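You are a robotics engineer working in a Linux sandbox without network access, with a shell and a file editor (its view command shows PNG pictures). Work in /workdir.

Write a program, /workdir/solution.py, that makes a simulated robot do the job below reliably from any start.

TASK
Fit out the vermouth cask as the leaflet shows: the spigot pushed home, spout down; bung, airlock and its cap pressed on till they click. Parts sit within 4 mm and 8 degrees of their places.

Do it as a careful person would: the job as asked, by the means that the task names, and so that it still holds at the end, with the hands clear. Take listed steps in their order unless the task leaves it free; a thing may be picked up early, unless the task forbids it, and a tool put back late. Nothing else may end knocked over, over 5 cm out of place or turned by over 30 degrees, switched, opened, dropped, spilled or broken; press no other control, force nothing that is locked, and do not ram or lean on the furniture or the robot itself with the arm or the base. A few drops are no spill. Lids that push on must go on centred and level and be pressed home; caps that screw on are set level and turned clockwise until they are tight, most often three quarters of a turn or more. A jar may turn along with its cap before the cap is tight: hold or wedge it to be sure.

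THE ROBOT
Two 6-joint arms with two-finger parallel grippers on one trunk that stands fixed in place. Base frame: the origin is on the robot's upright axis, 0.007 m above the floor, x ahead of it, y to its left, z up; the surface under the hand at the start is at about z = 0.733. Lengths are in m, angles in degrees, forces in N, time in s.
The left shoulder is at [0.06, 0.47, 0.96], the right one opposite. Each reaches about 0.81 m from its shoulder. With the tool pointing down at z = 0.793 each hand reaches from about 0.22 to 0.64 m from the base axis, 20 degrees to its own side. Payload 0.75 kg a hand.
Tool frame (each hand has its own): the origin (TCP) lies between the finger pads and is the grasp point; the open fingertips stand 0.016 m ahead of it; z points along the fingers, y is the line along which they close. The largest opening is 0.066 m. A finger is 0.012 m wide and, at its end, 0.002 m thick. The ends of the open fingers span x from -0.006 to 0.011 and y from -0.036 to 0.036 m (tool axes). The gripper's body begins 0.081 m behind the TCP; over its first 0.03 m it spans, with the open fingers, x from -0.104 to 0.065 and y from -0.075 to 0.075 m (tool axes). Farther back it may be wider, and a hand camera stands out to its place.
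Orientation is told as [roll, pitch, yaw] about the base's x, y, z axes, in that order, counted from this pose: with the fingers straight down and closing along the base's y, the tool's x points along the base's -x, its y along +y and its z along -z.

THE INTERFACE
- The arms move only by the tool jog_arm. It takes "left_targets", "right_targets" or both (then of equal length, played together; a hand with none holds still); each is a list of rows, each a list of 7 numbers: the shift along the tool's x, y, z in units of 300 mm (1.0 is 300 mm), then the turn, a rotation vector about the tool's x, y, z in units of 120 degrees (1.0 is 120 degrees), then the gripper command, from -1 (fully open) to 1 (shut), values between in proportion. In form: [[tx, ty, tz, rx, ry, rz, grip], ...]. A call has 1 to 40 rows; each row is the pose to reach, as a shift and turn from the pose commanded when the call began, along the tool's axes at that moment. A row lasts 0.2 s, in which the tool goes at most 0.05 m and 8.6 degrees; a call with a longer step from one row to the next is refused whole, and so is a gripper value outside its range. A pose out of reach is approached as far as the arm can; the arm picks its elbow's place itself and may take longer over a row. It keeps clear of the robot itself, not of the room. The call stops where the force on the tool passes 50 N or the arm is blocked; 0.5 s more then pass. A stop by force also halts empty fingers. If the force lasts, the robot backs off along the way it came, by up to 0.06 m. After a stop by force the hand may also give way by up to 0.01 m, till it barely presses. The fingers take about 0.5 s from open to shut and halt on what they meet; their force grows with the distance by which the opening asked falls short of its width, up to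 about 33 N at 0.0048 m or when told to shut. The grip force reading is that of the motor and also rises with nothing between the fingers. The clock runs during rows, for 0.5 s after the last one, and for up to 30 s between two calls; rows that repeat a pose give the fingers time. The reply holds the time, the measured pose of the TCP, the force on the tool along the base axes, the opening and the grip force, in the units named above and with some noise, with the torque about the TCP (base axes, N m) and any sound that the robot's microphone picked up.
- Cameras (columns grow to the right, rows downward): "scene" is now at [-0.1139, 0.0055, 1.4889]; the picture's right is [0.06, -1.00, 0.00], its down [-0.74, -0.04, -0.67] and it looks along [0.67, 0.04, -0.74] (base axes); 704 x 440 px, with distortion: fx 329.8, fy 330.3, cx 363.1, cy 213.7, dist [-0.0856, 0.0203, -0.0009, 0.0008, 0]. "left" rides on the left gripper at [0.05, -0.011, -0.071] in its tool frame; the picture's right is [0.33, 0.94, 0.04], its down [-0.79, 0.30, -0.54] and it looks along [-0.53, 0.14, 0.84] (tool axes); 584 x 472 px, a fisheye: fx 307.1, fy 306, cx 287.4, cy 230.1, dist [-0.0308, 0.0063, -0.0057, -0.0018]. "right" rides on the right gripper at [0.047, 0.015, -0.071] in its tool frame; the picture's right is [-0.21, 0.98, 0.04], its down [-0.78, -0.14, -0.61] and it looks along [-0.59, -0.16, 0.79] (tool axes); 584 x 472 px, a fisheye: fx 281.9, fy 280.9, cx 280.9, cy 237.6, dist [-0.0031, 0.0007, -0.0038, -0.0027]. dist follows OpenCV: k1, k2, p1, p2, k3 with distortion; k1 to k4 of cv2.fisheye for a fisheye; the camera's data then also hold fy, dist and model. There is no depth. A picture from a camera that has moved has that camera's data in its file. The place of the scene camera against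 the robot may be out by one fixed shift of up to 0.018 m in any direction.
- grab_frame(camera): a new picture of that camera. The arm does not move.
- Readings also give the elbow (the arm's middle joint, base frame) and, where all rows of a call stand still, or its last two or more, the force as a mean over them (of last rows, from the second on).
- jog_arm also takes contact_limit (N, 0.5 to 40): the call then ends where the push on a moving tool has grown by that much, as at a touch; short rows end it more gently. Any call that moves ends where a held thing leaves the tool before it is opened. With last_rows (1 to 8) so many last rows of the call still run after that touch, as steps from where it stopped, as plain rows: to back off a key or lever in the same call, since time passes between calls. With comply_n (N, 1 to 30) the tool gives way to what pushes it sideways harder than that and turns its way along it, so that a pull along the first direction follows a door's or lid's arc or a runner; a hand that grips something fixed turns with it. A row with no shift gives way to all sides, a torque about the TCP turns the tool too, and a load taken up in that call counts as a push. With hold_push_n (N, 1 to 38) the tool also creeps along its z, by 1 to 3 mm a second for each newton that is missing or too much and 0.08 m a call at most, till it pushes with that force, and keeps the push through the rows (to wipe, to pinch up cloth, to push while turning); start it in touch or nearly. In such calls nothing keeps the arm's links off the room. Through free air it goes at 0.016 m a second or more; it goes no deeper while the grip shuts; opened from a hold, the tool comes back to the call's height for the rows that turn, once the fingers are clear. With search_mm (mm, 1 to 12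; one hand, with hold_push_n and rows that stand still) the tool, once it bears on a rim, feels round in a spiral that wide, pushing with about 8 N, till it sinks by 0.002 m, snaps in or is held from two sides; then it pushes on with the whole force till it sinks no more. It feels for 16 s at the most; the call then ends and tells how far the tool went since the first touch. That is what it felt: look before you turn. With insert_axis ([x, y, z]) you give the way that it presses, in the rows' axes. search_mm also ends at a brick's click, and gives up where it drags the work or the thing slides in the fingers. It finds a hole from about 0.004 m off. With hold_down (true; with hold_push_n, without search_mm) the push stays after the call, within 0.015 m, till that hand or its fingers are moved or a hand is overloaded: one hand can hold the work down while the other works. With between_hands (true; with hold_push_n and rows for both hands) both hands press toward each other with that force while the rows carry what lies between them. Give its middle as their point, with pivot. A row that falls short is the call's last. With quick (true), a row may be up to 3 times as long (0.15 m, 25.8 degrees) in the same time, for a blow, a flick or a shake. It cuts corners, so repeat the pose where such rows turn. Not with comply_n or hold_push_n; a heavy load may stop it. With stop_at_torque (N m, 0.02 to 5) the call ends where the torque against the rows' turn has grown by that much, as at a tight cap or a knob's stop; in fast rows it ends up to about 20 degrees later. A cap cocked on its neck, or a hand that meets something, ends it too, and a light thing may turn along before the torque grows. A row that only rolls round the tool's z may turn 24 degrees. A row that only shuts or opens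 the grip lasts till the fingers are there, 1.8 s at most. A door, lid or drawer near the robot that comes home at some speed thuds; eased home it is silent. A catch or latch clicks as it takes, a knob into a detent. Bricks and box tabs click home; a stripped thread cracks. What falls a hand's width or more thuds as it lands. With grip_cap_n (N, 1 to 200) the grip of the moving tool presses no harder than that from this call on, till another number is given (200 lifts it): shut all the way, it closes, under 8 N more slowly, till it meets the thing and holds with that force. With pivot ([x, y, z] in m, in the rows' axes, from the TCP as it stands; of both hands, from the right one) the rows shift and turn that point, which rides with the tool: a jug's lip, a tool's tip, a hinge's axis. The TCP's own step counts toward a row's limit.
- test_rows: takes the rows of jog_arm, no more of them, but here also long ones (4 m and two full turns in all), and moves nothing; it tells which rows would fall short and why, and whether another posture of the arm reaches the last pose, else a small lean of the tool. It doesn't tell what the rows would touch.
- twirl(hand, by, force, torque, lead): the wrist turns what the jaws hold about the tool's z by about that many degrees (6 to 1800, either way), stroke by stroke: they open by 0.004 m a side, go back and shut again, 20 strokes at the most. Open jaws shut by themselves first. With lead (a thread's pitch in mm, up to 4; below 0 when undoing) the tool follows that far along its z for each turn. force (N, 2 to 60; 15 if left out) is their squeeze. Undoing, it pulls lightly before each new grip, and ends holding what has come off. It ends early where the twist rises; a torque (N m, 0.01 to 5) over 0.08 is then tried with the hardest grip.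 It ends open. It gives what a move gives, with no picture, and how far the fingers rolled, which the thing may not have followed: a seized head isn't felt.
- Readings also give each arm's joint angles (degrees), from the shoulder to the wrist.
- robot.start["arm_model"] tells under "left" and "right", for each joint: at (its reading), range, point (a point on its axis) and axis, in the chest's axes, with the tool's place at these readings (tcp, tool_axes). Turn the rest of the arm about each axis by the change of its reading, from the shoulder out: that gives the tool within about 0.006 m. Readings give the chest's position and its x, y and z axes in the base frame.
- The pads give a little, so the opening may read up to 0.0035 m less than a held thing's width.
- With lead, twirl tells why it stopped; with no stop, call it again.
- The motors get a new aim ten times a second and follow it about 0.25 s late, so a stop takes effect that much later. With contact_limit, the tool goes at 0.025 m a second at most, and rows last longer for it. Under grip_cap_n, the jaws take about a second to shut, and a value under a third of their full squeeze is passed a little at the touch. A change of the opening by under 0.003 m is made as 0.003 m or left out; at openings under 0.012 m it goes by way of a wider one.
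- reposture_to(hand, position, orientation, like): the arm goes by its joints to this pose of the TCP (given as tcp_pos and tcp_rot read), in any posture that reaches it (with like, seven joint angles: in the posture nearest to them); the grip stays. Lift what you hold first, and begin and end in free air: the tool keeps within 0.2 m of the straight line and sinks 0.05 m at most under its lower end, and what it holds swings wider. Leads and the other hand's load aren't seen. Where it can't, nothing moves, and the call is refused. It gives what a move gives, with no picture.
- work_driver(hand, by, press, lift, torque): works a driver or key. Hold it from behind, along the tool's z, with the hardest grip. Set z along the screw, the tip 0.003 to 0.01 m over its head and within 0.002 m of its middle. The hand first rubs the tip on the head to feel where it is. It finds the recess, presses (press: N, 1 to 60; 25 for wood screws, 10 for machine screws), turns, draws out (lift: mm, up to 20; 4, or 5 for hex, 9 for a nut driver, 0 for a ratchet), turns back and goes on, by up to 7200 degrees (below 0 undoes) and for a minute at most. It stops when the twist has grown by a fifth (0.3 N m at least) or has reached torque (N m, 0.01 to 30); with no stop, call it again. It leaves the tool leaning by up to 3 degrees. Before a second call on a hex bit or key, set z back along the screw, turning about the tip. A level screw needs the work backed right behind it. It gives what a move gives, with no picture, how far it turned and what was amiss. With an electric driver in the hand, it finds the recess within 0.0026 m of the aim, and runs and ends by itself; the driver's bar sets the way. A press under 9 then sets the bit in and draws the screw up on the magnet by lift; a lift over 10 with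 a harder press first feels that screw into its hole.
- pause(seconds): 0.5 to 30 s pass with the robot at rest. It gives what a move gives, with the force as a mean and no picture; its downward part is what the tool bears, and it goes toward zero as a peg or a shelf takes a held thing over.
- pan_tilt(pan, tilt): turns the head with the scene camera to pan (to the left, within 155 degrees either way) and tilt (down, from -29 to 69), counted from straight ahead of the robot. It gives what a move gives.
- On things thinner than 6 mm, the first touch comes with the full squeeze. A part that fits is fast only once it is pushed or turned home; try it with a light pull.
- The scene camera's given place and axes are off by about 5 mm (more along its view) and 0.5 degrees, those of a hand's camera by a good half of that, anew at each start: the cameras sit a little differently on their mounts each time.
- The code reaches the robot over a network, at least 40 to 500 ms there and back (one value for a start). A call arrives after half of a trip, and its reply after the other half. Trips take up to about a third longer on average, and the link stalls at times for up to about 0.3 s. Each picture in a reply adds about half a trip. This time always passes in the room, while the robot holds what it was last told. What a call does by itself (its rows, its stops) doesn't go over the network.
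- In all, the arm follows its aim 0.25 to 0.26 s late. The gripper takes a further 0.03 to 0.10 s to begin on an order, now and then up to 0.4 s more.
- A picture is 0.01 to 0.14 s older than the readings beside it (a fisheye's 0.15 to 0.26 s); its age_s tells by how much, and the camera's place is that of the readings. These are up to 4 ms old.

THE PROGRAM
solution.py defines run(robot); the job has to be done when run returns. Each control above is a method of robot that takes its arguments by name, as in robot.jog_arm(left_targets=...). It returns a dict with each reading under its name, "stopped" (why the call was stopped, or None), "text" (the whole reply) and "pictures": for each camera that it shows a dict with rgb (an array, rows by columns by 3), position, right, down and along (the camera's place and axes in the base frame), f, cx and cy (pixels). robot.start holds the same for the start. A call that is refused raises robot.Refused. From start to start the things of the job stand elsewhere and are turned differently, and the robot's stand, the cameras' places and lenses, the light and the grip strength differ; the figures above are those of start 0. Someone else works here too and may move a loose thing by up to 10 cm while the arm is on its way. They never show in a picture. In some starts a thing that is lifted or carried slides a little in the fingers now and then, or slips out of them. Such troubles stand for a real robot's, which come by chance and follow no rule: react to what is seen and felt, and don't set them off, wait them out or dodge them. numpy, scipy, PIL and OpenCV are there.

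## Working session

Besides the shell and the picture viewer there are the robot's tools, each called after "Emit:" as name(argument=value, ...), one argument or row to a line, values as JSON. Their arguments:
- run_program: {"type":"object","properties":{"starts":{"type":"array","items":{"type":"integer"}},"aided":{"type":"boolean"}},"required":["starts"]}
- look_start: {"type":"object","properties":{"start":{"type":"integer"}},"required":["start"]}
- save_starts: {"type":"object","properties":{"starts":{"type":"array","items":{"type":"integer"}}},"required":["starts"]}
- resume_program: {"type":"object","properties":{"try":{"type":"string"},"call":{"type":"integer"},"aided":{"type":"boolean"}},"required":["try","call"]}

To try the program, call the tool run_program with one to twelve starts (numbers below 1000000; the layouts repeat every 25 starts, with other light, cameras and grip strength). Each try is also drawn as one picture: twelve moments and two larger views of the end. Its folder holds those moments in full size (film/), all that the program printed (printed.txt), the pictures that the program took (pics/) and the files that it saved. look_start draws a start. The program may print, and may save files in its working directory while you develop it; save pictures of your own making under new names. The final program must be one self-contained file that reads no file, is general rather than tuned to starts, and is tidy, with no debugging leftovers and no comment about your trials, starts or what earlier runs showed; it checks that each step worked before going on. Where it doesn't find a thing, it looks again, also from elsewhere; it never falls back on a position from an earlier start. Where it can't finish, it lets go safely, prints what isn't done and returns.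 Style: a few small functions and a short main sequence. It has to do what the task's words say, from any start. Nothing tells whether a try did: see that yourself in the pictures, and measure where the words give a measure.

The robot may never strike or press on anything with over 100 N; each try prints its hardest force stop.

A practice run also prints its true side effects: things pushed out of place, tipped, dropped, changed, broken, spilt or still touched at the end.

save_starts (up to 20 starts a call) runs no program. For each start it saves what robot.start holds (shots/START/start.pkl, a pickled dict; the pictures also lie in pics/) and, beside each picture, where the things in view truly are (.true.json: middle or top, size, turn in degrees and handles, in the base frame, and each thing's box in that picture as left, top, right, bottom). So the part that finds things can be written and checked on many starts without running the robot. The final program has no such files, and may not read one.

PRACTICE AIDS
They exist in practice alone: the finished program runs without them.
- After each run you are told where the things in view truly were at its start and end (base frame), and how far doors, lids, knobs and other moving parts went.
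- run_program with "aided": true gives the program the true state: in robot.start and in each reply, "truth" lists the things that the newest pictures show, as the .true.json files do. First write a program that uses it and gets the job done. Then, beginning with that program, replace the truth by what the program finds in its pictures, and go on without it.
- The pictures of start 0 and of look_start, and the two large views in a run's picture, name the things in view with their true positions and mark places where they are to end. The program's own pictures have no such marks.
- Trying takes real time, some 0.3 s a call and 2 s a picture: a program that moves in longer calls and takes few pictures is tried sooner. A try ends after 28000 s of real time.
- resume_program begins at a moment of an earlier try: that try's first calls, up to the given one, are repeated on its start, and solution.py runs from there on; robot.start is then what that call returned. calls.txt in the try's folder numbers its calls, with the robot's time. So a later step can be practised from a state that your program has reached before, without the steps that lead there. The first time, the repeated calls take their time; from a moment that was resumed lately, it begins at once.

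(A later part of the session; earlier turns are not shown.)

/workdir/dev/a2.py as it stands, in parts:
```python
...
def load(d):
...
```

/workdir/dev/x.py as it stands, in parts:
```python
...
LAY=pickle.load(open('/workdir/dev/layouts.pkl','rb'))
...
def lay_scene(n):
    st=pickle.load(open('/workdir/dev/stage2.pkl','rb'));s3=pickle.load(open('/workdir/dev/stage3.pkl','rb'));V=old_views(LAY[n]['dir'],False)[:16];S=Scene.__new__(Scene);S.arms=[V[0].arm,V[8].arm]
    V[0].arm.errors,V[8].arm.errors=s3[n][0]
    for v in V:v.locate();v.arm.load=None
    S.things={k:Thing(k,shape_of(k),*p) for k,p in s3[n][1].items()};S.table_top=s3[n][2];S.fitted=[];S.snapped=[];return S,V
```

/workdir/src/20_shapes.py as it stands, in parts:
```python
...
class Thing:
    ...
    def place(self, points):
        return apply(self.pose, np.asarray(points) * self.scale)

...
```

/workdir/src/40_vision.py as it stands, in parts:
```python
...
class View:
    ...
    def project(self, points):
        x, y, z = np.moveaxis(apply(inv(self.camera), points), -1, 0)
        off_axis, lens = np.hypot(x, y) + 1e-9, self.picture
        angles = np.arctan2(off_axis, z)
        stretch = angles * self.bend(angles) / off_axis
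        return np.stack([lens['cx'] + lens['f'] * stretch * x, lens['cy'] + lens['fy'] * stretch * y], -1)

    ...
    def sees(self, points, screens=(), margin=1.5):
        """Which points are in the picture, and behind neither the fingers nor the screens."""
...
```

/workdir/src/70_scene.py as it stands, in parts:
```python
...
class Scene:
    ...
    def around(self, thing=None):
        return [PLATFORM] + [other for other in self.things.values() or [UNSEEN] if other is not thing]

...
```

```bash
cd /workdir; cat src/60_planning.py src/70_scene.py src/80_skills.py
```

```text
# ---------------------------------------------------------------------------- planning

FINGER_BALLS = np.concatenate([np.linspace(tip, base, 9) for tip, base in [
    ((-.5, 1, 15.5, 1), (-17, 10, -33, 7)), ((6, 1, 15.5, 1), (21, 10, -33, 7)), ((2.5, 1, 15.5, 1), (2, 17, -35, 13))]]
    + [box((-9, 14), [16], (-45, -62), [15])])
HAND_BALLS = np.r_[FINGER_BALLS, FINGER_BALLS * [1, -1, 1, 1], box((-10, 8), range(-57, 58, 19), [-86], [22]),
                   box((-85, -58, -30), (-8, 8), [-112], [23]), box([0], [0], (-130, -165, -200), [40])]
JAW_TRAVEL = np.outer(np.sign(HAND_BALLS[:, 1]) * (HAND_BALLS[:, 2] > -70), Y / 2)
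FOREARM_BALLS = box([0], [0], range(0, 300, 45), [45])
AZIMUTHS, PITCHES = np.arange(0, 360, 15) * DEG, np.arange(-130, 131, 10) * DEG
BACK_OFF, LIFT, PLAY = 45, 35, 16
PINCH = np.array([2.7, 0, 10.5])


def hand_balls(widths):
    return HAND_BALLS[:, :3] + np.multiply.outer(np.minimum(widths, OPEN), JAW_TRAVEL)


def clearance(arm, joints, widths, things, load=np.zeros((0, 3))):
    """For each posture, the least gap between the things and the hand, its camera, its load or the forearm."""
    frames = chain(arm.base, joints)
    centres = np.concatenate([apply(frames[5], hand_balls(widths)), apply(frames[5], [apply(arm.mount, -7 * Z), *load]),
                              apply(frames[2], FOREARM_BALLS[:, :3])], -2)
    radii = np.r_[HAND_BALLS[:, 3], 16, np.zeros(len(load)), FOREARM_BALLS[:, 3]]
    return np.min([(thing.distance(centres, 70) - radii).min(-1) for thing in things], axis=0)


def rate(arm, tools, widths, things):
    """Cost and postures of short runs of tool poses (stations x runs), with the jaws' widths."""
    options = arm.postures(np.array(tools))
    margins = np.minimum(options - JOINT_RANGE[0], JOINT_RANGE[1] - options)
    strain = np.exp(-np.abs(margins) / (8 * DEG)).sum(3) + 2 * np.exp(-(options[..., 4] / (14 * DEG)) ** 2)
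    swing = np.abs(np.diff(options, axis=1)).max((1, 3), initial=0)
    costs = np.where((margins > 0).all((1, 3)) & (swing < 1), strain.max(1) + swing ** 2, np.inf)
    postures = np.where((costs[0] <= costs[1])[:, None], *options)
    costs = costs.min(0)
    for joints, width in zip(postures, np.broadcast_to(widths, postures.shape[:2])):
        fine = np.isfinite(costs)
        if fine.any():
            gaps = clearance(arm, joints[fine], width[fine], things)
            costs[fine] += np.where(gaps > .5, 3 / (np.abs(gaps) + .5), np.inf)
    return costs, postures


def route(arm, goal, things):
    """A clear way through joint space: straight if it can be, else bowed as little as needed."""
    start, share = arm.joints, np.linspace(0, 1, int(np.abs(goal - arm.joints).max() / (5 * DEG)) + 5)[:, None]
    load = apply(arm.grasp, arm.load.shape.corners[::3] * arm.load.scale) if arm.load else []
    ends = clearance(arm, np.array([start, goal]), arm.width, things, load)
    for size in np.linspace(0, 1, 200) ** .5 * 30 * DEG:
        bow = size * DICE.normal([0, -1, -.5, 0, 0, 0], [.5, .6, 1, 1, 1, 1])
        path = start + (goal - start) * (1 - np.cos(np.pi * share)) / 2 + bow * np.sin(np.pi * share)
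        dense = ndimage.zoom(path, (2.5, 1), order=1, mode='nearest')
        places = arm.tool_at(dense)[:, :3, 3]
        needed = np.minimum(18, (ends - 3 + .1 * norm(places[:, None] - places[[0, -1]], axis=2)).min(1))
        inside = (path > JOINT_RANGE[0] - 3 * DEG).all() and (path < JOINT_RANGE[1] + 3 * DEG).all()
        if inside and (clearance(arm, dense, arm.width, things, load) > needed).all():
            return path[1:]
    raise Setback(f'no clear way for the {arm.side} arm')


def grasps(thing):
    """Tool poses in a part's frame that pinch it across its axis, their widths, and which of them can be."""
    part = PARTS[thing.name]
    azimuths, holds, pitches = map(np.array, zip(*product(AZIMUTHS[::6 if part.symmetry == 2 else 1], part.holds, PITCHES)))
    heights, widths = holds.T * thing.scale
    pinches = pose(np.outer(heights, Z)) @ spin(Z, azimuths) @ spin(Y, pitches) @ FINGERS_DOWN
    tools, pads = pinches @ pose(-PINCH), pinches @ pose(np.outer(widths, Y / 2))
    gaps = (thing.distance(apply(thing.pose @ tools, hand_balls(widths))) - HAND_BALLS[:, 3]).min(1)
    return tools, widths, (gaps > -.5) & (thing.distance((thing.pose @ pads)[:, :3, 3]) < 1.5)


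@dataclass
class Stop:
    """Ways for one arm to hold a part at one place; indexing picks one of them."""
    arm: Arm
    place: np.ndarray
    cost: np.ndarray
    tool: np.ndarray        # in the part's frame
    width: np.ndarray
    backed_off: np.ndarray  # the posture with the open hand clear of the part
    lifted: np.ndarray      # the posture with the part clear of the place

    def __getitem__(self, index):
        return Stop(self.arm, self.place, *(ways[index] for ways in list(vars(self).values())[2:]))


def rate_stop(arm, thing, family, places, things, pressed=False):
    """Rate the grasps on a part that is taken or left at the first of the places, and moved by the others."""
    tools, widths, possible = family
    held = np.array(places)[:, None] @ tools
    tilt = np.arccos(np.clip(-held[..., 2, 2].max(0), -1, 1))
    fine, postures = possible & (tilt < 95 * DEG), np.zeros((len(places) + 2, len(tools), 6))
    costs = np.where(fine, tilt ** 2 + np.maximum(0, -held[0, :, 2, 0]), np.inf)
    jaws = [widths[fine] + PLAY] * 2 + [widths[fine]] * len(places)
    extra, postures[:, fine] = rate(arm, [held[0, fine] @ pose(-BACK_OFF * Z), held[0, fine], *held[:, fine]], jaws, things)
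    costs[fine] += extra + pressed * np.exp((60 - postures[1, fine, 2] / DEG) / 20)
    count = len(tools) // min(PARTS[thing.name].symmetry, len(AZIMUTHS))
    best = costs.reshape(-1, count).argmin(0) * count + np.arange(count)
    return Stop(arm, places[0], costs, tools, widths, postures[0], postures[-1])[best]


def plan_carry(scene, thing):
    """Start and end of the first leg on the easiest way to the seat, and whether that leg gets there.

    A part that is not round may go in askew, to be turned afterwards."""
    part, things, family, seat = PARTS[thing.name], scene.around(thing), grasps(thing), scene.seat(thing)
    nodes, tolls = [], []

    def add(place, way, toll, pressed=False):
        nodes.append([rate_stop(arm, thing, family, [place, pose(way) @ place], things, pressed) for arm in scene.arms])
        tolls.append(toll)

    add(thing.pose, LIFT * Z, 0)
    rolls = [0] if part.symmetry == ROUND else np.arange(-90, 91, 15) * DEG
    for roll in rolls:
        add(seat @ spin(Z, roll), (part.depth + 15) * seat[:3, 2], 2 * bool(roll) + 2 * abs(roll), part.snaps)
    waiting = sorted(stances(thing, part.symmetry), key=lambda stance: round(abs(stance[2, 2] - part.stands)))
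    while True:
        costs = np.array([np.r_[left.cost, right.cost] for left, right in nodes])
        legs = np.array([(costs + row).min(1) + tolls for row in costs])
        totals, previous = sparse.csgraph.dijkstra(legs, indices=0, return_predecessors=True)
        goal = end = 1 + totals[1:1 + len(rolls)].argmin()
        if totals[goal] < (14 if len(nodes) == 1 + len(rolls) else np.inf):
            break
        if not waiting:
            raise Setback(f'no hand can take the {thing.name} to its seat')
        stance = waiting.pop(0)
        yaws = [0] if part.symmetry == ROUND and abs(stance[2, 2]) > .99 else AZIMUTHS[::4]
        for spot, yaw in product(scene.free_spots(thing), yaws):
            add(pose(spot, yaw * Z) @ stance, LIFT * Z, 4)
    while previous[end]:
        end = previous[end]
    side, grasp = divmod((costs[0] + costs[end]).argmin(), costs.shape[1] // 2)
    nodes[0][side].total = totals[goal]
    return nodes[0][side][grasp], nodes[end][side][grasp], end == goal


def plan_correction(scene, thing):
    """A grasp on a part that is in its seat but not home, and the pose to which it can be brought."""
    things, family = scene.around(thing), grasps(thing)
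    way = glide(thing.pose, nearest_alike(scene.seat(thing), thing), 40)
    for count in range(len(way), 0, -1):
        places = [thing.pose, *way[:count]]
        stops = [rate_stop(arm, thing, family, places, things, PARTS[thing.name].snaps) for arm in scene.arms]
        costs = np.array([stop.cost + rate_stop(stop.arm, thing, family, places[::-1], things).cost for stop in stops])
        if costs.min() < (25 if count > 1 else np.inf):
            side, grasp = np.unravel_index(costs.argmin(), costs.shape)
            return stops[side][grasp], places[-1]
    raise Setback(f'no hand can set the {thing.name} right')


# --------------------------------------------------------------------------- the scene

VIEWPOINTS = np.array([  # for the left hand: place, lean about x and y, and yaw; the right hand mirrors them
    (240, 300, 1060, 0, 15, -20), (220, 60, 1030, 0, 0, 0), (250, 120, 1050, -20, 15, 70), (420, 120, 1080, -10, 0, 50),
    (520, 260, 1080, 0, 0, -75), (500, 420, 1080, 15, -15, -150), (360, 500, 1080, -15, -25, -100),
    (280, 500, 1070, 25, 15, -10)])
PARKED = (260, 420, 1070, 0, 0, 0)
SOUGHT = {'block': (BLOCK, 'wood', 2), 'rest': (REST, 'dark', 2),
          **{name: (part.shape, part.colour, part.symmetry) for name, part in PARTS.items()}}
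SEEN = .27


class Scene:
    """The arms, where everything is, and which parts are fitted."""

    def __init__(self, robot):
        self.arms = [Arm(robot, 'left'), Arm(robot, 'right')]
        self.things, self.fitted, self.snapped, self.table_top = {}, [], [], None

    def around(self, thing=None):
        return [PLATFORM] + [other for other in self.things.values() or [UNSEEN] if other is not thing]

    def seat(self, thing):
        part = PARTS[thing.name]
        return self.things[part.host].pose @ pose(part.seat[:3, 3] * (thing.scale - 1)) @ part.seat

    def misfit(self, thing):
        """How far a part is from home: sideways, outward, in tilt and in roll."""
        off = twist(inv(nearest_alike(self.seat(thing), thing)) @ thing.pose)
        return np.array([norm(off[:2]), off[2], norm(off[3:5]), abs(off[5])])

    def in_seat(self, thing):
        return (np.abs(self.misfit(thing)) < [6, PARTS[thing.name].depth * thing.scale - 2, 15 * DEG, np.inf]).all()

    def free_spots(self, thing):
        """Roomy places on the table, spread over the area where things stood."""
        spots = PLAN[::5, ::5].reshape(-1, 3) + self.things['table'].pose[:3, 3]
        spots = spots[(spots[:, :2] @ self.table_top[:, :2].T + self.table_top[:, 2]).max(1) < -thing.shape.radius]
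        room = np.min([other.distance(spots + height * Z, 100) for other in self.around(thing) if other.name != 'table'
                       for height in (5, 50)], axis=0)
        while room.max() > thing.shape.radius + 10:
            yield spots[room.argmax()]
            room[norm(spots - spots[room.argmax()], axis=1) < 70] = 0

    def hover(self, arm, viewpoint):
        x, y, z, roll, pitch, yaw = viewpoint * np.tile([1, arm.sign], 3)
        tool = pose((x, y, z), (roll * DEG, pitch * DEG, 0)) @ spin(Z, yaw * DEG) @ FINGERS_DOWN
        if norm((tool - arm.tool)[:3, 3]) > 20:
            for posture in arm.postures(pose(np.outer(range(0, 100, 20), Z)) @ tool)[0]:
                if clearance(arm, posture[None], OPEN, self.around())[0] > 15:
                    return arm.follow(route(arm, posture, self.around()))

    def travel(self, arm, posture):
        self.hover(self.arms[arm is self.arms[0]], PARKED)
        arm.follow(route(arm, posture, self.around(arm.load)))

    def survey(self, scatter):
        """Pictures from all over the table; with scatter, from fresh places."""
        views = []
        for arm, other in (self.arms, self.arms[::-1]):
            self.hover(other, PARKED)
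            for viewpoint in VIEWPOINTS:
                self.hover(arm, viewpoint + scatter * DICE.uniform(-1, 1, 6) * [15, 30, 0, 5, 5, 15])
                if arm.grip < OPEN:
                    arm.set_grip(OPEN)
                views.append(arm.look())
        return views

    def take_stock(self, scatter=True):
        """Look over the table and find everything that is not fitted yet."""
        views = self.survey(scatter)
        if self.things:
            self.move_cask(find_cask(views).pose)
            self.watch_cask(views)
        else:
            self.get_bearings(views)
        cask = self.things['cask']
        known = [PLATFORM, cask, self.things['leaflet'], *self.fitted]
        chart = Chart(views, cask.pose[2, 3], known)
        for name, (shape, colour, symmetry) in SOUGHT.items():
            thing = self.things.get(name)
            if thing not in known:
                if not thing or search(thing, best_views(thing, views, known), known, (3, 3, 2, 3, 3, 10)) < 1.5 * SEEN:
                    thing = thing or Thing(name, shape, np.eye(4), cask.scale)
                    if find(thing, colour, symmetry, chart, views, known) < SEEN:
                        self.things.pop(name, None)
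                        continue
                chart.erase(thing)
                known.append(thing)
                self.things[name] = thing
        if self.table_top is None:
            corners = np.concatenate([thing.place(thing.shape.corners) for thing in known[1:]])
            self.table_top = ConvexHull(corners[corners[:, 2] < cask.pose[2, 3] + 20, :2]).equations

    def get_bearings(self, views):
        """Calibrate the arms, and find the cask, the table under it and the leaflet."""
        calibrate(self.arms, views, np.geomspace(.08, .006, 10))
        spots = calibrate(self.arms, views, np.geomspace(.01, .003, 6))
        cask = find_cask(views)
        leaflet = find_leaflet(spots, views, cask)
        calibrate(self.arms, views, np.geomspace(.006, .003, 4), [cask, leaflet])
        self.things = {'cask': cask, 'leaflet': leaflet, 'table': Thing('table', TABLE, pose(cask.pose[2, 3] * Z))}

    def move_cask(self, place):
        cask = self.things['cask']
        riders = [thing for thing in self.things.values() if thing.name in PARTS and PARTS[thing.name].host in self.things
                  and self.in_seat(thing)]
        for thing in (*riders, cask):
            thing.pose = place @ inv(cask.pose) @ thing.pose

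    def watch_cask(self, views):
        cask = replace(self.things['cask'])
        if search(cask, views, self.around(), (3, 3, 1, .2, .2, 1), tries=3) < .45:
            raise Setback('the cask is not where it was')
        self.move_cask(cask.pose)

    def watch(self, view, thing):
        """Bring the pose of a part up to date, in the hand, in its seat or on the table."""
        if thing is view.arm.load:
            freedom, axes = (4, .7, 4, 1.5, 8, 1.5), view.tool @ pose(PINCH)
        elif self.in_seat(thing):
            freedom, axes = (1, 1, 2, 1.5, 1.5, 10), thing.pose
        else:
            freedom, axes = (6, 6, 1, 1.5, 1.5, 8), None
        seen = replace(thing)
        if search(seen, [view], self.around(), freedom, axes, 16) < SEEN:
            raise Setback(f'the {thing.name} is not where it should be')
        thing.pose = seen.pose
        if thing is view.arm.load:
            view.arm.grasp = inv(view.arm.tool) @ thing.pose


# ----------------------------------------------------------------------------- handling

def take(scene, thing, stop):
    """Look at a part from close by, and pinch it."""
    arm = stop.arm
    arm.set_grip(stop.width + PLAY)
    scene.travel(arm, stop.backed_off)
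    scene.watch(arm.look(), thing)
    arm.line(thing.pose @ stop.tool @ pose(-25 * Z))
    arm.settle(thing.pose @ stop.tool)
    arm.set_grip(0)
    if not -5 < arm.width - stop.width < 4:
        arm.set_grip(stop.width + PLAY)
        raise Setback(f'the {arm.side} hand missed the {thing.name}')
    arm.load, arm.grasp = thing, inv(arm.tool) @ thing.pose


def let_go(arm):
    arm.load = None
    arm.set_grip(arm.width + PLAY)
    arm.line(arm.tool @ pose(-BACK_OFF * Z), 8)


def hold_at(arm, place):
    """The tool pose that brings the arm's load to a place."""
    return nearest_alike(place, arm.load) @ inv(arm.grasp)


def set_down(scene, thing, stop):
    arm = stop.arm
    scene.travel(arm, stop.lifted)
    scene.watch(arm.look(), thing)
    arm.settle(hold_at(arm, pose(5 * Z) @ stop.place))
    arm.line(hold_at(arm, pose(-1 * Z) @ stop.place), 2)
    let_go(arm)
    scene.watch(arm.look(), thing)


def inspect(scene, arm, thing):
    view = arm.look()
    scene.watch_cask([view])
    if thing.name == 'handle':
        scene.watch(view, scene.things['spigot'])
    scene.watch(view, thing)


def insert(scene, thing, stop):
    """Line a held part up with its seat by sight, ease it in and take it home."""
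    arm, mouth, roll = stop.arm, PARTS[thing.name].depth * thing.scale, inv(scene.seat(thing)) @ stop.place
    scene.travel(arm, stop.lifted)
    inspect(scene, arm, thing)
    for _ in range(4):
        arm.settle(hold_at(arm, scene.seat(thing) @ roll @ pose((mouth + 7) * Z)))
        inspect(scene, arm, thing)
        arm.settle(hold_at(arm, scene.seat(thing) @ roll @ pose((mouth + 3) * Z)), .7)
        arm.line(hold_at(arm, scene.seat(thing) @ roll @ pose(max(mouth - 7, 1) * Z)), 2)
        inspect(scene, arm, thing)
        if scene.in_seat(thing):
            return push_home(scene, arm, scene.seat(thing) @ roll)
    raise Setback(f'the {thing.name} does not go in')


def push_home(scene, arm, place):
    """Slide the load to its place, press it on till it clicks if it is of that kind, and check it."""
    thing, heard = arm.load, arm.snaps_heard
    arm.line(hold_at(arm, place), 3)
    for force in range(10, 45, 6) if PARTS[thing.name].snaps else [2]:
        if arm.snaps_heard > heard or scene.misfit(thing)[1] < -5:
            break
        arm.push(-force * place[:3, 2], arm.grasp[:3, 3])
    if arm.snaps_heard > heard:
        scene.snapped.append(thing)
    arm.push(0 * Z)
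    let_go(arm)
    inspect(scene, arm, thing)


def advance(scene, thing):
    """Take a part one move nearer to being fitted."""
    if scene.in_seat(thing):
        stop, place = plan_correction(scene, thing)
        take(scene, thing, stop)
        scene.watch(stop.arm.look(), thing)
        return push_home(scene, stop.arm, place)
    start, end, arrives = plan_carry(scene, thing)
    take(scene, thing, start)
    start.arm.line(pose(LIFT * Z) @ start.arm.tool)
    (insert if arrives else set_down)(scene, thing, end)


def is_home(scene, thing):
    if PARTS[thing.name].snaps:
        return thing in scene.snapped
    return (np.abs(scene.misfit(thing)) < [2.8, 2, 5 * DEG, 3.5 * DEG]).all()


def install(scene, name):
    for _ in range(8):
        if is_home(scene, scene.things[name]):
            return scene.fitted.append(scene.things[name])
        advance(scene, scene.things[name])
    raise Setback(f'the {name} could not be fitted')


def run(robot):
    scene = Scene(robot)
    scene.take_stock(scatter=False)
    for name in PARTS:
        install(scene, name)
    for arm in scene.arms:
        scene.hover(arm, PARKED)
```

```bash
cd /workdir; cat dev/x.py; cat dev/c7.py; cat solution.py | head -50
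```

```text
# dev helpers on top of src/*.py
import os;os.environ["OPENBLAS_NUM_THREADS"]="1"
import glob,pickle,sys,os,time
for _f in sorted(glob.glob('/workdir/src/*.py')): exec(compile(open(_f).read(),_f,'exec'))
np.set_printoptions(precision=1,suppress=True,linewidth=200)
LAY=pickle.load(open('/workdir/dev/layouts.pkl','rb'))
def lay_k(n):
    T=LAY[n%25]['truth'];return sum(T['vermouth cask']['size'])*1e3/(278+144+196)
def lay_cask(t,k):
    return pose([t['centre'][0]*1e3,t['centre'][1]*1e3,t['foot_top_z'][0]*1e3],(t['yaw']+90)*DEG*Z)@pose(46*k*X)
def lay_arms(robot,n):
    A=[Arm(robot,s) for s in('left','right')];L=LAY[n%25]
    for a,x in zip(A,(L['x'][:12],L['x'][36:48])):
        a.errors=np.array([np.zeros(6),x[:6],np.r_[x[6:9]*1e3,x[9:]]])
    return A
def extra(r): return [l for l in r['text'].split('\n') if not l.startswith(('left','right','chest','head','t:'))]

from plot import grid,panel
def old_views(d,calibrated=True):
    V=pickle.load(open('/workdir/'+d+'/V.pkl','rb'));A={};out=[]
    for v in V:
        s=v['side']
        if s not in A:
            a=A[s]=Arm.__new__(Arm);a.side=s;a.sign=1 if s=='left' else -1;a.shoulder=np.array([60,470*a.sign,960.]);x=(v['x'][:12] if s=='left' else v['x'][36:48])*calibrated
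            a.errors=np.array([np.zeros(6),x[:6],np.r_[x[6:9]*1e3,x[9:]]]);a.stated_mount=v['M'].copy();a.stated_mount[:3,3]*=1e3;a.held=None;a.grip=66
        a=A[s];a.reading=v['q'];a.width=v['w']*1e3;w=View(a,v['pic']);w.tag=v['tag'];w.truth={t['name']:t for t in v['truth'] or []};w.other=v.get('other');out.append(w)
    return out
def crop(view,c,half,n=300,things=(),screens=(),gamma=.75,dots=True):
    z=unit(c-view.eye);x=unit(np.cross(z,Z+1e-3*X));y=np.cross(z,x);g=np.linspace(-half,half,n)
    im=cv2.remap(view.picture['rgb'],view.project(c+g[None,:,None]*x+g[:,None,None]*y).astype(np.float32),None,cv2.INTER_CUBIC)[...,::-1]
    im=(255*(im/255.)**gamma).astype(np.uint8).copy()
    for t in things:
        P,_=t.outline(view.eye)
        if t.name!='finger': P=P[view.sees(P,[s for s in screens if s.name!=t.name])]
        r=P-view.eye;r=r[r@z>0];r=r/(r@z)[:,None]*norm(c-view.eye)
        for u,v in (np.c_[r@x,r@y]+half)/(2*half)*(n-1):
            if 0<=u<n-1 and 0<=v<n-1: im[int(v):int(v)+2,int(u):int(u)+2]=(0,255,0)
    return im
NAMES={'vermouth cask':'cask','wooden spigot':'spigot','spigot handle':'handle','copper drip cup':'cup','airlock float':'float','bored bung':'bung','airlock body':'airlock','airlock cap':'cap','fittings block':'block','tap rest':'rest','leaflet':'leaflet'}
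def shape_of(n): return globals()[n.upper()]
def lay_world(n):
    E,k,P=pickle.load(open('/workdir/dev/truths.pkl','rb'))[n%25];T={m:Thing(m,shape_of(m),p,k) for m,p in P.items() if m!='leaflet'}
    a,b,c=np.array(LAY[n%25]['truth']['leaflet']['size'])*1e3
    T['leaflet']=Thing('leaflet',Shape(np.r_[box((-a/2,a/2),(-b/2,b/2),(0,8)),box((-a/2,a/2),(b/2-45,b/2),[c])]),P['leaflet'])
    T['table']=Thing('table',Shape(box((0,1e3),(-1e3,1e3),(-50,0))),pose(T['cask'].pose[2,3]*Z));T['platform']=PLATFORM
    return E,T
def lay_views(n):
    V=old_views(LAY[n]['dir']);E,T=lay_world(n);V[0].arm.errors,V[8].arm.errors=E
    for v in V:v.locate()
    return V,T
def cal_err(V,E,z=745):
    """per arm: rms/max shift (mm) of table points between the present calibration and E, after a common rigid fit"""
    P=np.stack(np.meshgrid(np.arange(200,660,50.),np.arange(-400,500,50.),[z]),-1).reshape(-1,3);A=[];B=[];S=[]
    for v in V:
        C=v.camera_for(E[v.arm.side=='right']);p=P[v.sees(P)&(norm(P-v.eye,axis=1)<550)];r=apply(inv(C),p)@v.camera[:3,:3].T;d=v.eye+r-p;u=unit(r);M=np.eye(3)-u[:,:,None]*u[:,None]
        A.append(M@np.concatenate([np.tile(np.eye(3),(len(p),1,1)),skew(p)],2));B.append(M@d[...,None]);S+=[v.arm.side]*len(p)
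    A=np.concatenate(A).reshape(-1,6);B=np.concatenate(B).ravel();e=norm((B-A@np.linalg.lstsq(A,B)[0]).reshape(-1,3),axis=1);S=np.array(S)
    return np.array([[np.sqrt((e[S==s]**2).mean()),e[S==s].max()] for s in('left','right')]).ravel()
def lay_scene(n):
    st=pickle.load(open('/workdir/dev/stage2.pkl','rb'));s3=pickle.load(open('/workdir/dev/stage3.pkl','rb'));V=old_views(LAY[n]['dir'],False)[:16];S=Scene.__new__(Scene);S.arms=[V[0].arm,V[8].arm]
    V[0].arm.errors,V[8].arm.errors=s3[n][0]
    for v in V:v.locate();v.arm.load=None
    S.things={k:Thing(k,shape_of(k),*p) for k,p in s3[n][1].items()};S.table_top=s3[n][2];S.fitted=[];S.snapped=[];return S,V
from x import *
from multiprocessing import Pool
def job(n):
    L=LAY[n];V=old_views(L['dir'],False)[:16];S=Scene.__new__(Scene);S.arms=[V[0].arm,V[8].arm];S.things={};S.fitted=[];S.table_top=None;S.survey=lambda s:V;t0=time.time();S.take_stock()
    off=S.things['cask'].pose[:3,3]-lay_cask(L['truth']['vermouth cask'],lay_k(n))[:3,3];tr={NAMES[k]:t for k,t in L['truth'].items()};msg='%2d'%n
    for m in SOUGHT:
        t=S.things.get(m)
        if not t: msg+=' MISSING '+m;continue
        e=norm(t.middle-off-np.array(tr[m]['centre'])*1e3);tilt=np.arccos(t.pose[2,0 if m=='spigot' else 2]*.9999)/DEG
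        msg+=' %s %2.0f'%(m[:3],100*fit(t,best_views(t,V,S.around(t)),S.around(),[0]*6,passes=FINE[1:]))+(' !!%.0f'%e if e>9 else '')+(' t%.0f/%.0f'%(tilt,tr[m]['tilt']) if abs(tilt-tr[m]['tilt'])>3 and m!='block' else '')
    print(msg,'%.0fs'%(time.time()-t0),flush=True);return n,([a.errors for a in S.arms],{t.name:(t.pose,t.scale) for t in S.things.values()},S.table_top)
R=dict(Pool(2).map(job,[int(a) for a in sys.argv[1:]] or sorted(LAY),1))
if len(R)>20: pickle.dump(R,open('stage3.pkl','wb'))
import sys;sys.path.insert(0,'/workdir/dev')
from e import *
def run(robot):
    print(extra(robot.start))
    b=B(robot,114);L,R=b.arms;L.grip=R.grip=0
    _,_,q,qr,G,seat=pickle.load(open('../024_start114/st.pkl','rb'))
    seat=L.tool@G;at=lambda h:seat@pose(h*Z)@inv(G);b.report(L,seat,G,'spigot',0)
    for h in(3,6,12): L.line(at(h),2);b.report(L,seat,G,'spigot',h)
```

View /workdir/start0/pics/000_scene.png

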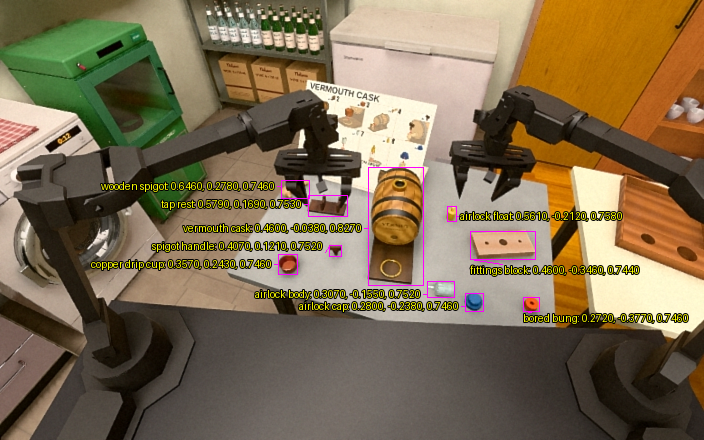

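```bash
cd /workdir/dev; cat plot.py; cat > d1.py <<'E'
from x import *
ims=[]
for n in sorted(LAY):
    S,V=lay_scene(n);L=S.things['leaflet']
    u,v=np.meshgrid(np.linspace(-212,212,400),np.linspace(1,0,290))
    P=L.place(np.stack([u,v*153,4+v*264],-1).reshape(-1,3))
    w=max(V,key=lambda w:(w.sees(P[::97],S.around(L)).mean())**3/norm(w.eye-L.middle))
    ims.append(cv2.remap(w.picture['rgb'],w.project(P).reshape(290,400,2).astype(np.float32),None,cv2.INTER_CUBIC)[...,::-1].copy())
    cv2.putText(ims[-1],str(n),(340,25),0,.8,(0,0,255),2)
cv2.imwrite('v.jpg',np.vstack([np.hstack(ims[i:i+4]) for i in range(0,24,4)]))
E
python3 d1.py
```

```text
import cv2,numpy as np
COL=[(255,0,0),(0,0,255),(0,160,0),(200,0,200),(0,160,200),(0,0,0),(200,200,0)]
def panel(series,title='',w=440,h=330,line=False):
    im=np.full((h,w,3),255,np.uint8);X=np.concatenate([s[0] for s in series]);Y=np.concatenate([s[1] for s in series])
    x0,x1,y0,y1=X.min(),X.max()+1e-9,Y.min(),Y.max()+1e-9
    f=lambda x,y:(int(50+(x-x0)/(x1-x0)*(w-65)),int(h-25-(y-y0)/(y1-y0)*(h-45)))
    for k in np.linspace(0,1,5):
        x=x0+k*(x1-x0);y=y0+k*(y1-y0);cv2.line(im,f(x,y0),f(x,y1),(220,)*3);cv2.line(im,f(x0,y),f(x1,y),(220,)*3)
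        cv2.putText(im,'%.3g'%x,(f(x,y0)[0]-20,h-8),0,.4,(0,0,0));cv2.putText(im,'%.3g'%y,(0,f(x0,y)[1]+4),0,.4,(0,0,0))
    for k,(xs,ys) in enumerate(series):
        for x,y in zip(xs,ys): cv2.circle(im,f(x,y),2,COL[k%7],-1)
        if line: cv2.polylines(im,[np.array([f(x,y) for x,y in zip(xs,ys)])],False,COL[k%7])
    cv2.putText(im,title,(60,14),0,.5,(0,0,0));return im
def grid(ims,cols,out='/workdir/dev/v.jpg'):
    h=max(i.shape[0] for i in ims);w=max(i.shape[1] for i in ims)
    M=np.zeros((h*((len(ims)+cols-1)//cols),w*cols,3),np.uint8)
    for k,i in enumerate(ims): M[k//cols*h:k//cols*h+i.shape[0],k%cols*w:k%cols*w+i.shape[1]]=i
    cv2.imwrite(out,M)
```

View /workdir/dev/v.jpg

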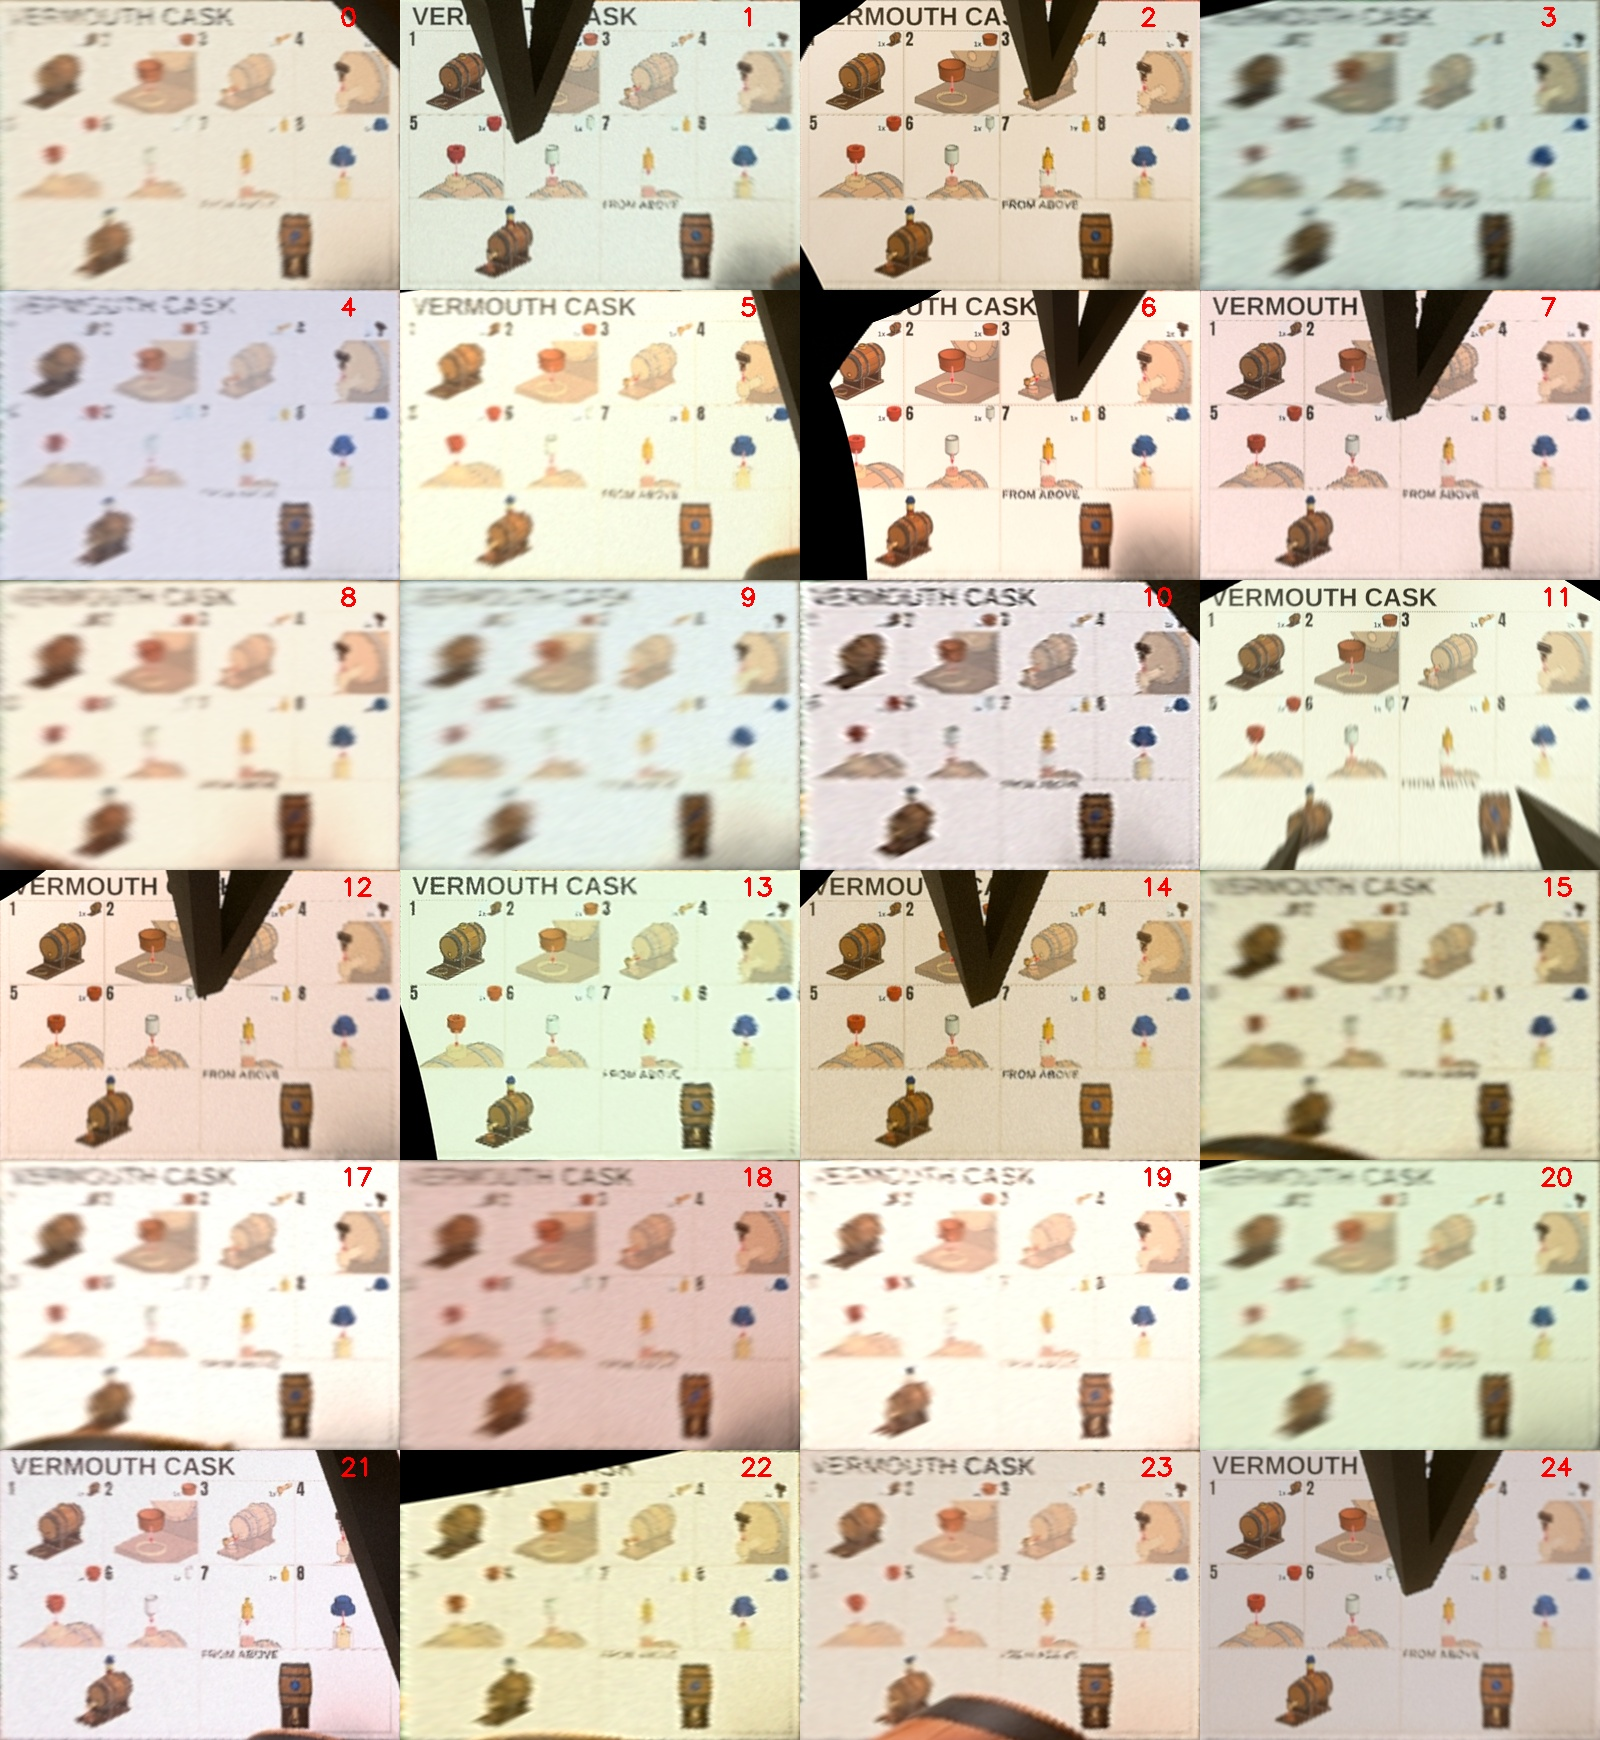

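```bash
cd /workdir; ls runs/022*; head -c 1500 runs/022*/calls.txt; echo; head -c 600 runs/025*/printed.txt; python3 - <<'E'
import pickle
s=pickle.load(open('shots/3/start.pkl','rb'));print(s.keys());print(s.get('text'))
E
cat dev/e.py
```

```text
calls.txt
film
film.png
pics
printed.txt
solution.py
1 0.8 s reposture_to
2 3.5 s jog_arm
3 4.4 s reposture_to
4 6.3 s jog_arm
5 9.1 s jog_arm
6 9.3 s grab_frame
7 12.6 s jog_arm
8 12.8 s grab_frame
9 16.5 s jog_arm
10 16.7 s grab_frame
11 19.9 s jog_arm
12 20.0 s grab_frame
13 24.6 s jog_arm
14 24.7 s grab_frame
15 28.3 s jog_arm
16 28.5 s grab_frame
17 31.6 s jog_arm
18 31.8 s grab_frame
19 36.4 s jog_arm
20 36.5 s grab_frame
21 39.5 s jog_arm
22 39.6 s grab_frame
23 43.0 s jog_arm
24 43.2 s grab_frame
25 46.9 s jog_arm
26 47.1 s grab_frame
27 50.2 s jog_arm
28 50.4 s grab_frame
29 54.9 s jog_arm
30 55.1 s grab_frame
31 58.6 s jog_arm
32 58.8 s grab_frame
33 62.0 s jog_arm
34 62.1 s grab_frame
35 66.7 s jog_arm
36 66.8 s grab_frame
37 67.1 s grab_frame
38 68.1 s reposture_to
39 69.0 s reposture_to
40 70.2 s jog_arm
41 75.1 s jog_arm
42 76.0 s jog_arm
43 76.1 s grab_frame
44 77.5 s jog_arm
45 79.6 s jog_arm
46 80.8 s jog_arm
47 82.1 s jog_arm
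48 83.8 s jog_arm
49 83.9 s grab_frame
50 89.0 s jog_arm
51 93.8 s jog_arm
52 94.0 s grab_frame
53 95.4 s jog_arm
54 96.7 s jog_arm
55 97.9 s jog_arm
56 99.2 s jog_arm
57 100.5 s jog_arm
58 101.7 s jog_arm
59 103.6 s jog_arm
60 105.0 s jog_arm
61 106.3 s jog_arm
62 107.8 s jog_arm
63 109.1 s jog_arm
64 110.3 s jog_arm
65 111.6 s jog_arm
66 112.9 s jog_arm
67 114.8 s jog_arm
68 114.9 s grab_frame
69 116.5 s jog_arm
70 121.4 s jog_arm
71 123.0 s jog_arm
72 123.2 s grab_frame
73 124.6 s jog_arm
74 126.6 s jog_arm
75 127.9 s jog_arm
76 129.6 s jog_arm
77 129.8 s grab_frame
78 134.8 s jog_arm

['stops so far: 1, the hardest at 50 N', 'stopped in row 5 (left hand): the force on the tool passed its limit at 50 N (the readings are from after the stop); the commanded pose is now the measured one']
0 [ 0. -0. -0. -0.  0.  0.] F [0. 0. 0.] [339. 105. 812.] 178.0 0 [336.  39. 837.] 178.0 stops so far: 1, the hardest at 50 N
3 [-0.   0.1  2.9  0.1 -0.1  0.2] F [ -9.4   5.9 -12.9] [339. 108. 812.] 178.0 0 [336.  39. 837.] 178.0 stops so far: 1, the hardest at 50 N
6 [-0.3 -0.1  5.7 -0.1 -0.   0.2] F [ -8.    6.  -13.7] [339. 111. 812.] 178.0 0 [336.  39. 837.] 178.0 stops so far: 1, the harddict_keys(['stopped', 'text', 't', 'left_tcp_pos', 'left_tcp_rot', 'left_ft_force', 'left_wrist_torque', 'left_gripper_width', 'left_grip_force', 'left_joint angles', 'left_elbow', 'right_tcp_pos', 'right_tcp_rot', 'right_ft_force', 'right_wrist_torque', 'right_gripper_width', 'right_grip_force', 'right_joint angles', 'right_elbow', 'chest position', 'chest axes', 'pictures', 'arm_model'])
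t: 0.0
left_tcp_pos: [0.3098, 0.1725, 1.0928]
left_tcp_rot: [0.6, 0.5, 0.0]
left_ft_force: [0.4, 0.4, -0.7]
left_wrist_torque: [-0.02, 0.0, 0.0]
left_gripper_width: 0.0661
left_grip_force: 0.0
left_joint angles: [50.0, 6.7, 0.0, 75.3, 0.0, 98.8, 49.9]
left_elbow: [0.121, 0.3979, 1.251]
right_tcp_pos: [0.3477, -0.0652, 1.0279]
right_tcp_rot: [-0.7, 0.5, 0.1]
right_ft_force: [-0.6, 0.0, 0.6]
right_wrist_torque: [-0.04, 0.03, 0.06]
right_gripper_width: 0.0661
right_grip_force: 0.1
right_joint angles: [54.6, 30.2, 0.0, 52.5, 0.0, 98.2, 54.4]
right_elbow: [0.1771, -0.305, 1.1889]
chest position: [0.0, -0.0, 0.96]
chest axes: [[1.0, 0.0, 0.0], [0.0, 1.0, 0.0], [0.0, 0.0, 1.0]]
# experiment helpers (true poses)
from x import *
QUIET=1
class B:
    def __init__(s,robot,n,done=()):
        s.robot=robot
        for side in('left','right'): robot.start['pictures'].update(robot.grab_frame(camera=side)['pictures'])
        s.arms=[Arm(robot,side) for side in('left','right')];E,s.T=lay_world(n);s.k=s.T['cask'].scale;s.views=[];s.ims=[]
        for a,e in zip(s.arms,E): a.errors=e
        for m in done: s.T[m].pose=s.seat(m)
    def seat(s,name): p=PARTS[name];return s.T[p.host].pose@pose(p.seat[:3,3]*(s.k-1))@p.seat
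    def others(s,name=''): return [t for m,t in s.T.items() if m!=name]
    def look(s,arm):
        r=s.robot.grab_frame(camera=arm.side);return View(arm,r['pictures'][arm.side])
    def show(s,v,name,half=60,also=()):
        s.ims.append(crop(v,s.T[name].middle,half,330,[s.T[m] for m in(name,*also)],s.others()));grid(s.ims,min(4,len(s.ims)))
    def pick(s,arm,name):
        t=s.T[name];p=PARTS[name];seat=s.seat(name);fam=grasps(t)
        a=rate_stop(arm,t,fam,t.pose,LIFT*Z,s.others(name));b=rate_stop(arm,t,fam,seat,seat[:3,2]*(p.depth+15),s.others(name));i=(a.costs+b.costs).argmin()
        print=(lambda *a:0) if QUIET else __builtins__["print"];arm.set_grip(OPEN);arm.follow(route(arm,a.backed_off[i],s.others(),None),rest=3);v=s.look(arm);m=t.middle;print('fit',fit(t,[v],s.others(),(5,5,1.5,0,0,5),pose(m)),t.middle-m);s.show(v,name)
        arm.set_grip(p.width*s.k+PLAY);arm.settle(t.pose@a.tools[i]);arm.set_grip(0);G=inv(arm.tool)@t.pose;print('w',arm.width)
        arm.line(pose(LIFT*Z)@arm.tool);v=s.look(arm);t.pose=P=v.tool@G;print('held',fit(t,[v],[],(2,1,2,1,3,1),v.tool@pose(PINCH)),twist(inv(P)@t.pose)/np.repeat([1,DEG],3));s.show(v,name);G=inv(v.tool)@t.pose
        arm.follow(route(arm,b.lifted[i],s.others(name),apply(G,t.shape.corners[::3]*s.k)),rest=3);v=s.look(arm);t.pose=P=v.tool@G
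        print('held',fit(t,[v],[],(1,1,1,1,2,1),v.tool@pose(PINCH),FINE),twist(inv(P)@t.pose)/np.repeat([1,DEG],3));G=inv(v.tool)@t.pose
        c=s.T['cask'];P=c.pose;print('cask',fit(c,[v],s.others(),(3,3,2,.2,.2,1)),twist(inv(P)@c.pose)/np.repeat([1,DEG],3))
        for m in list(PARTS)[:list(PARTS).index(name)]:
            if c.distance(s.T[m].middle[None],200)[0]<100 and s.T[m].pose[2,3]>c.pose[2,3]+6: s.T[m].pose=s.seat(m)
        s.show(v,name,100,['cask'])
        return s.seat(name)@b.tools[i]@inv(a.tools[i]),G
    def report(s,arm,seat,G,name,tag=''):
        tr={NAMES.get(t['name']):t for t in arm.reply['truth']};f=lambda m:(np.array(tr[m]['centre'])*1e3,tr[m]['yaw'],tr[m]['tilt']) if m in tr else ()
        print(tag,twist(inv(seat)@arm.tool@G)/np.repeat([1,DEG],3),'F',np.array(arm.reply.get(arm.side+'_mean force',[0,0,0]))@seat[:3,:3],*f(name),*f('cask')[:2],*extra(arm.reply))
```

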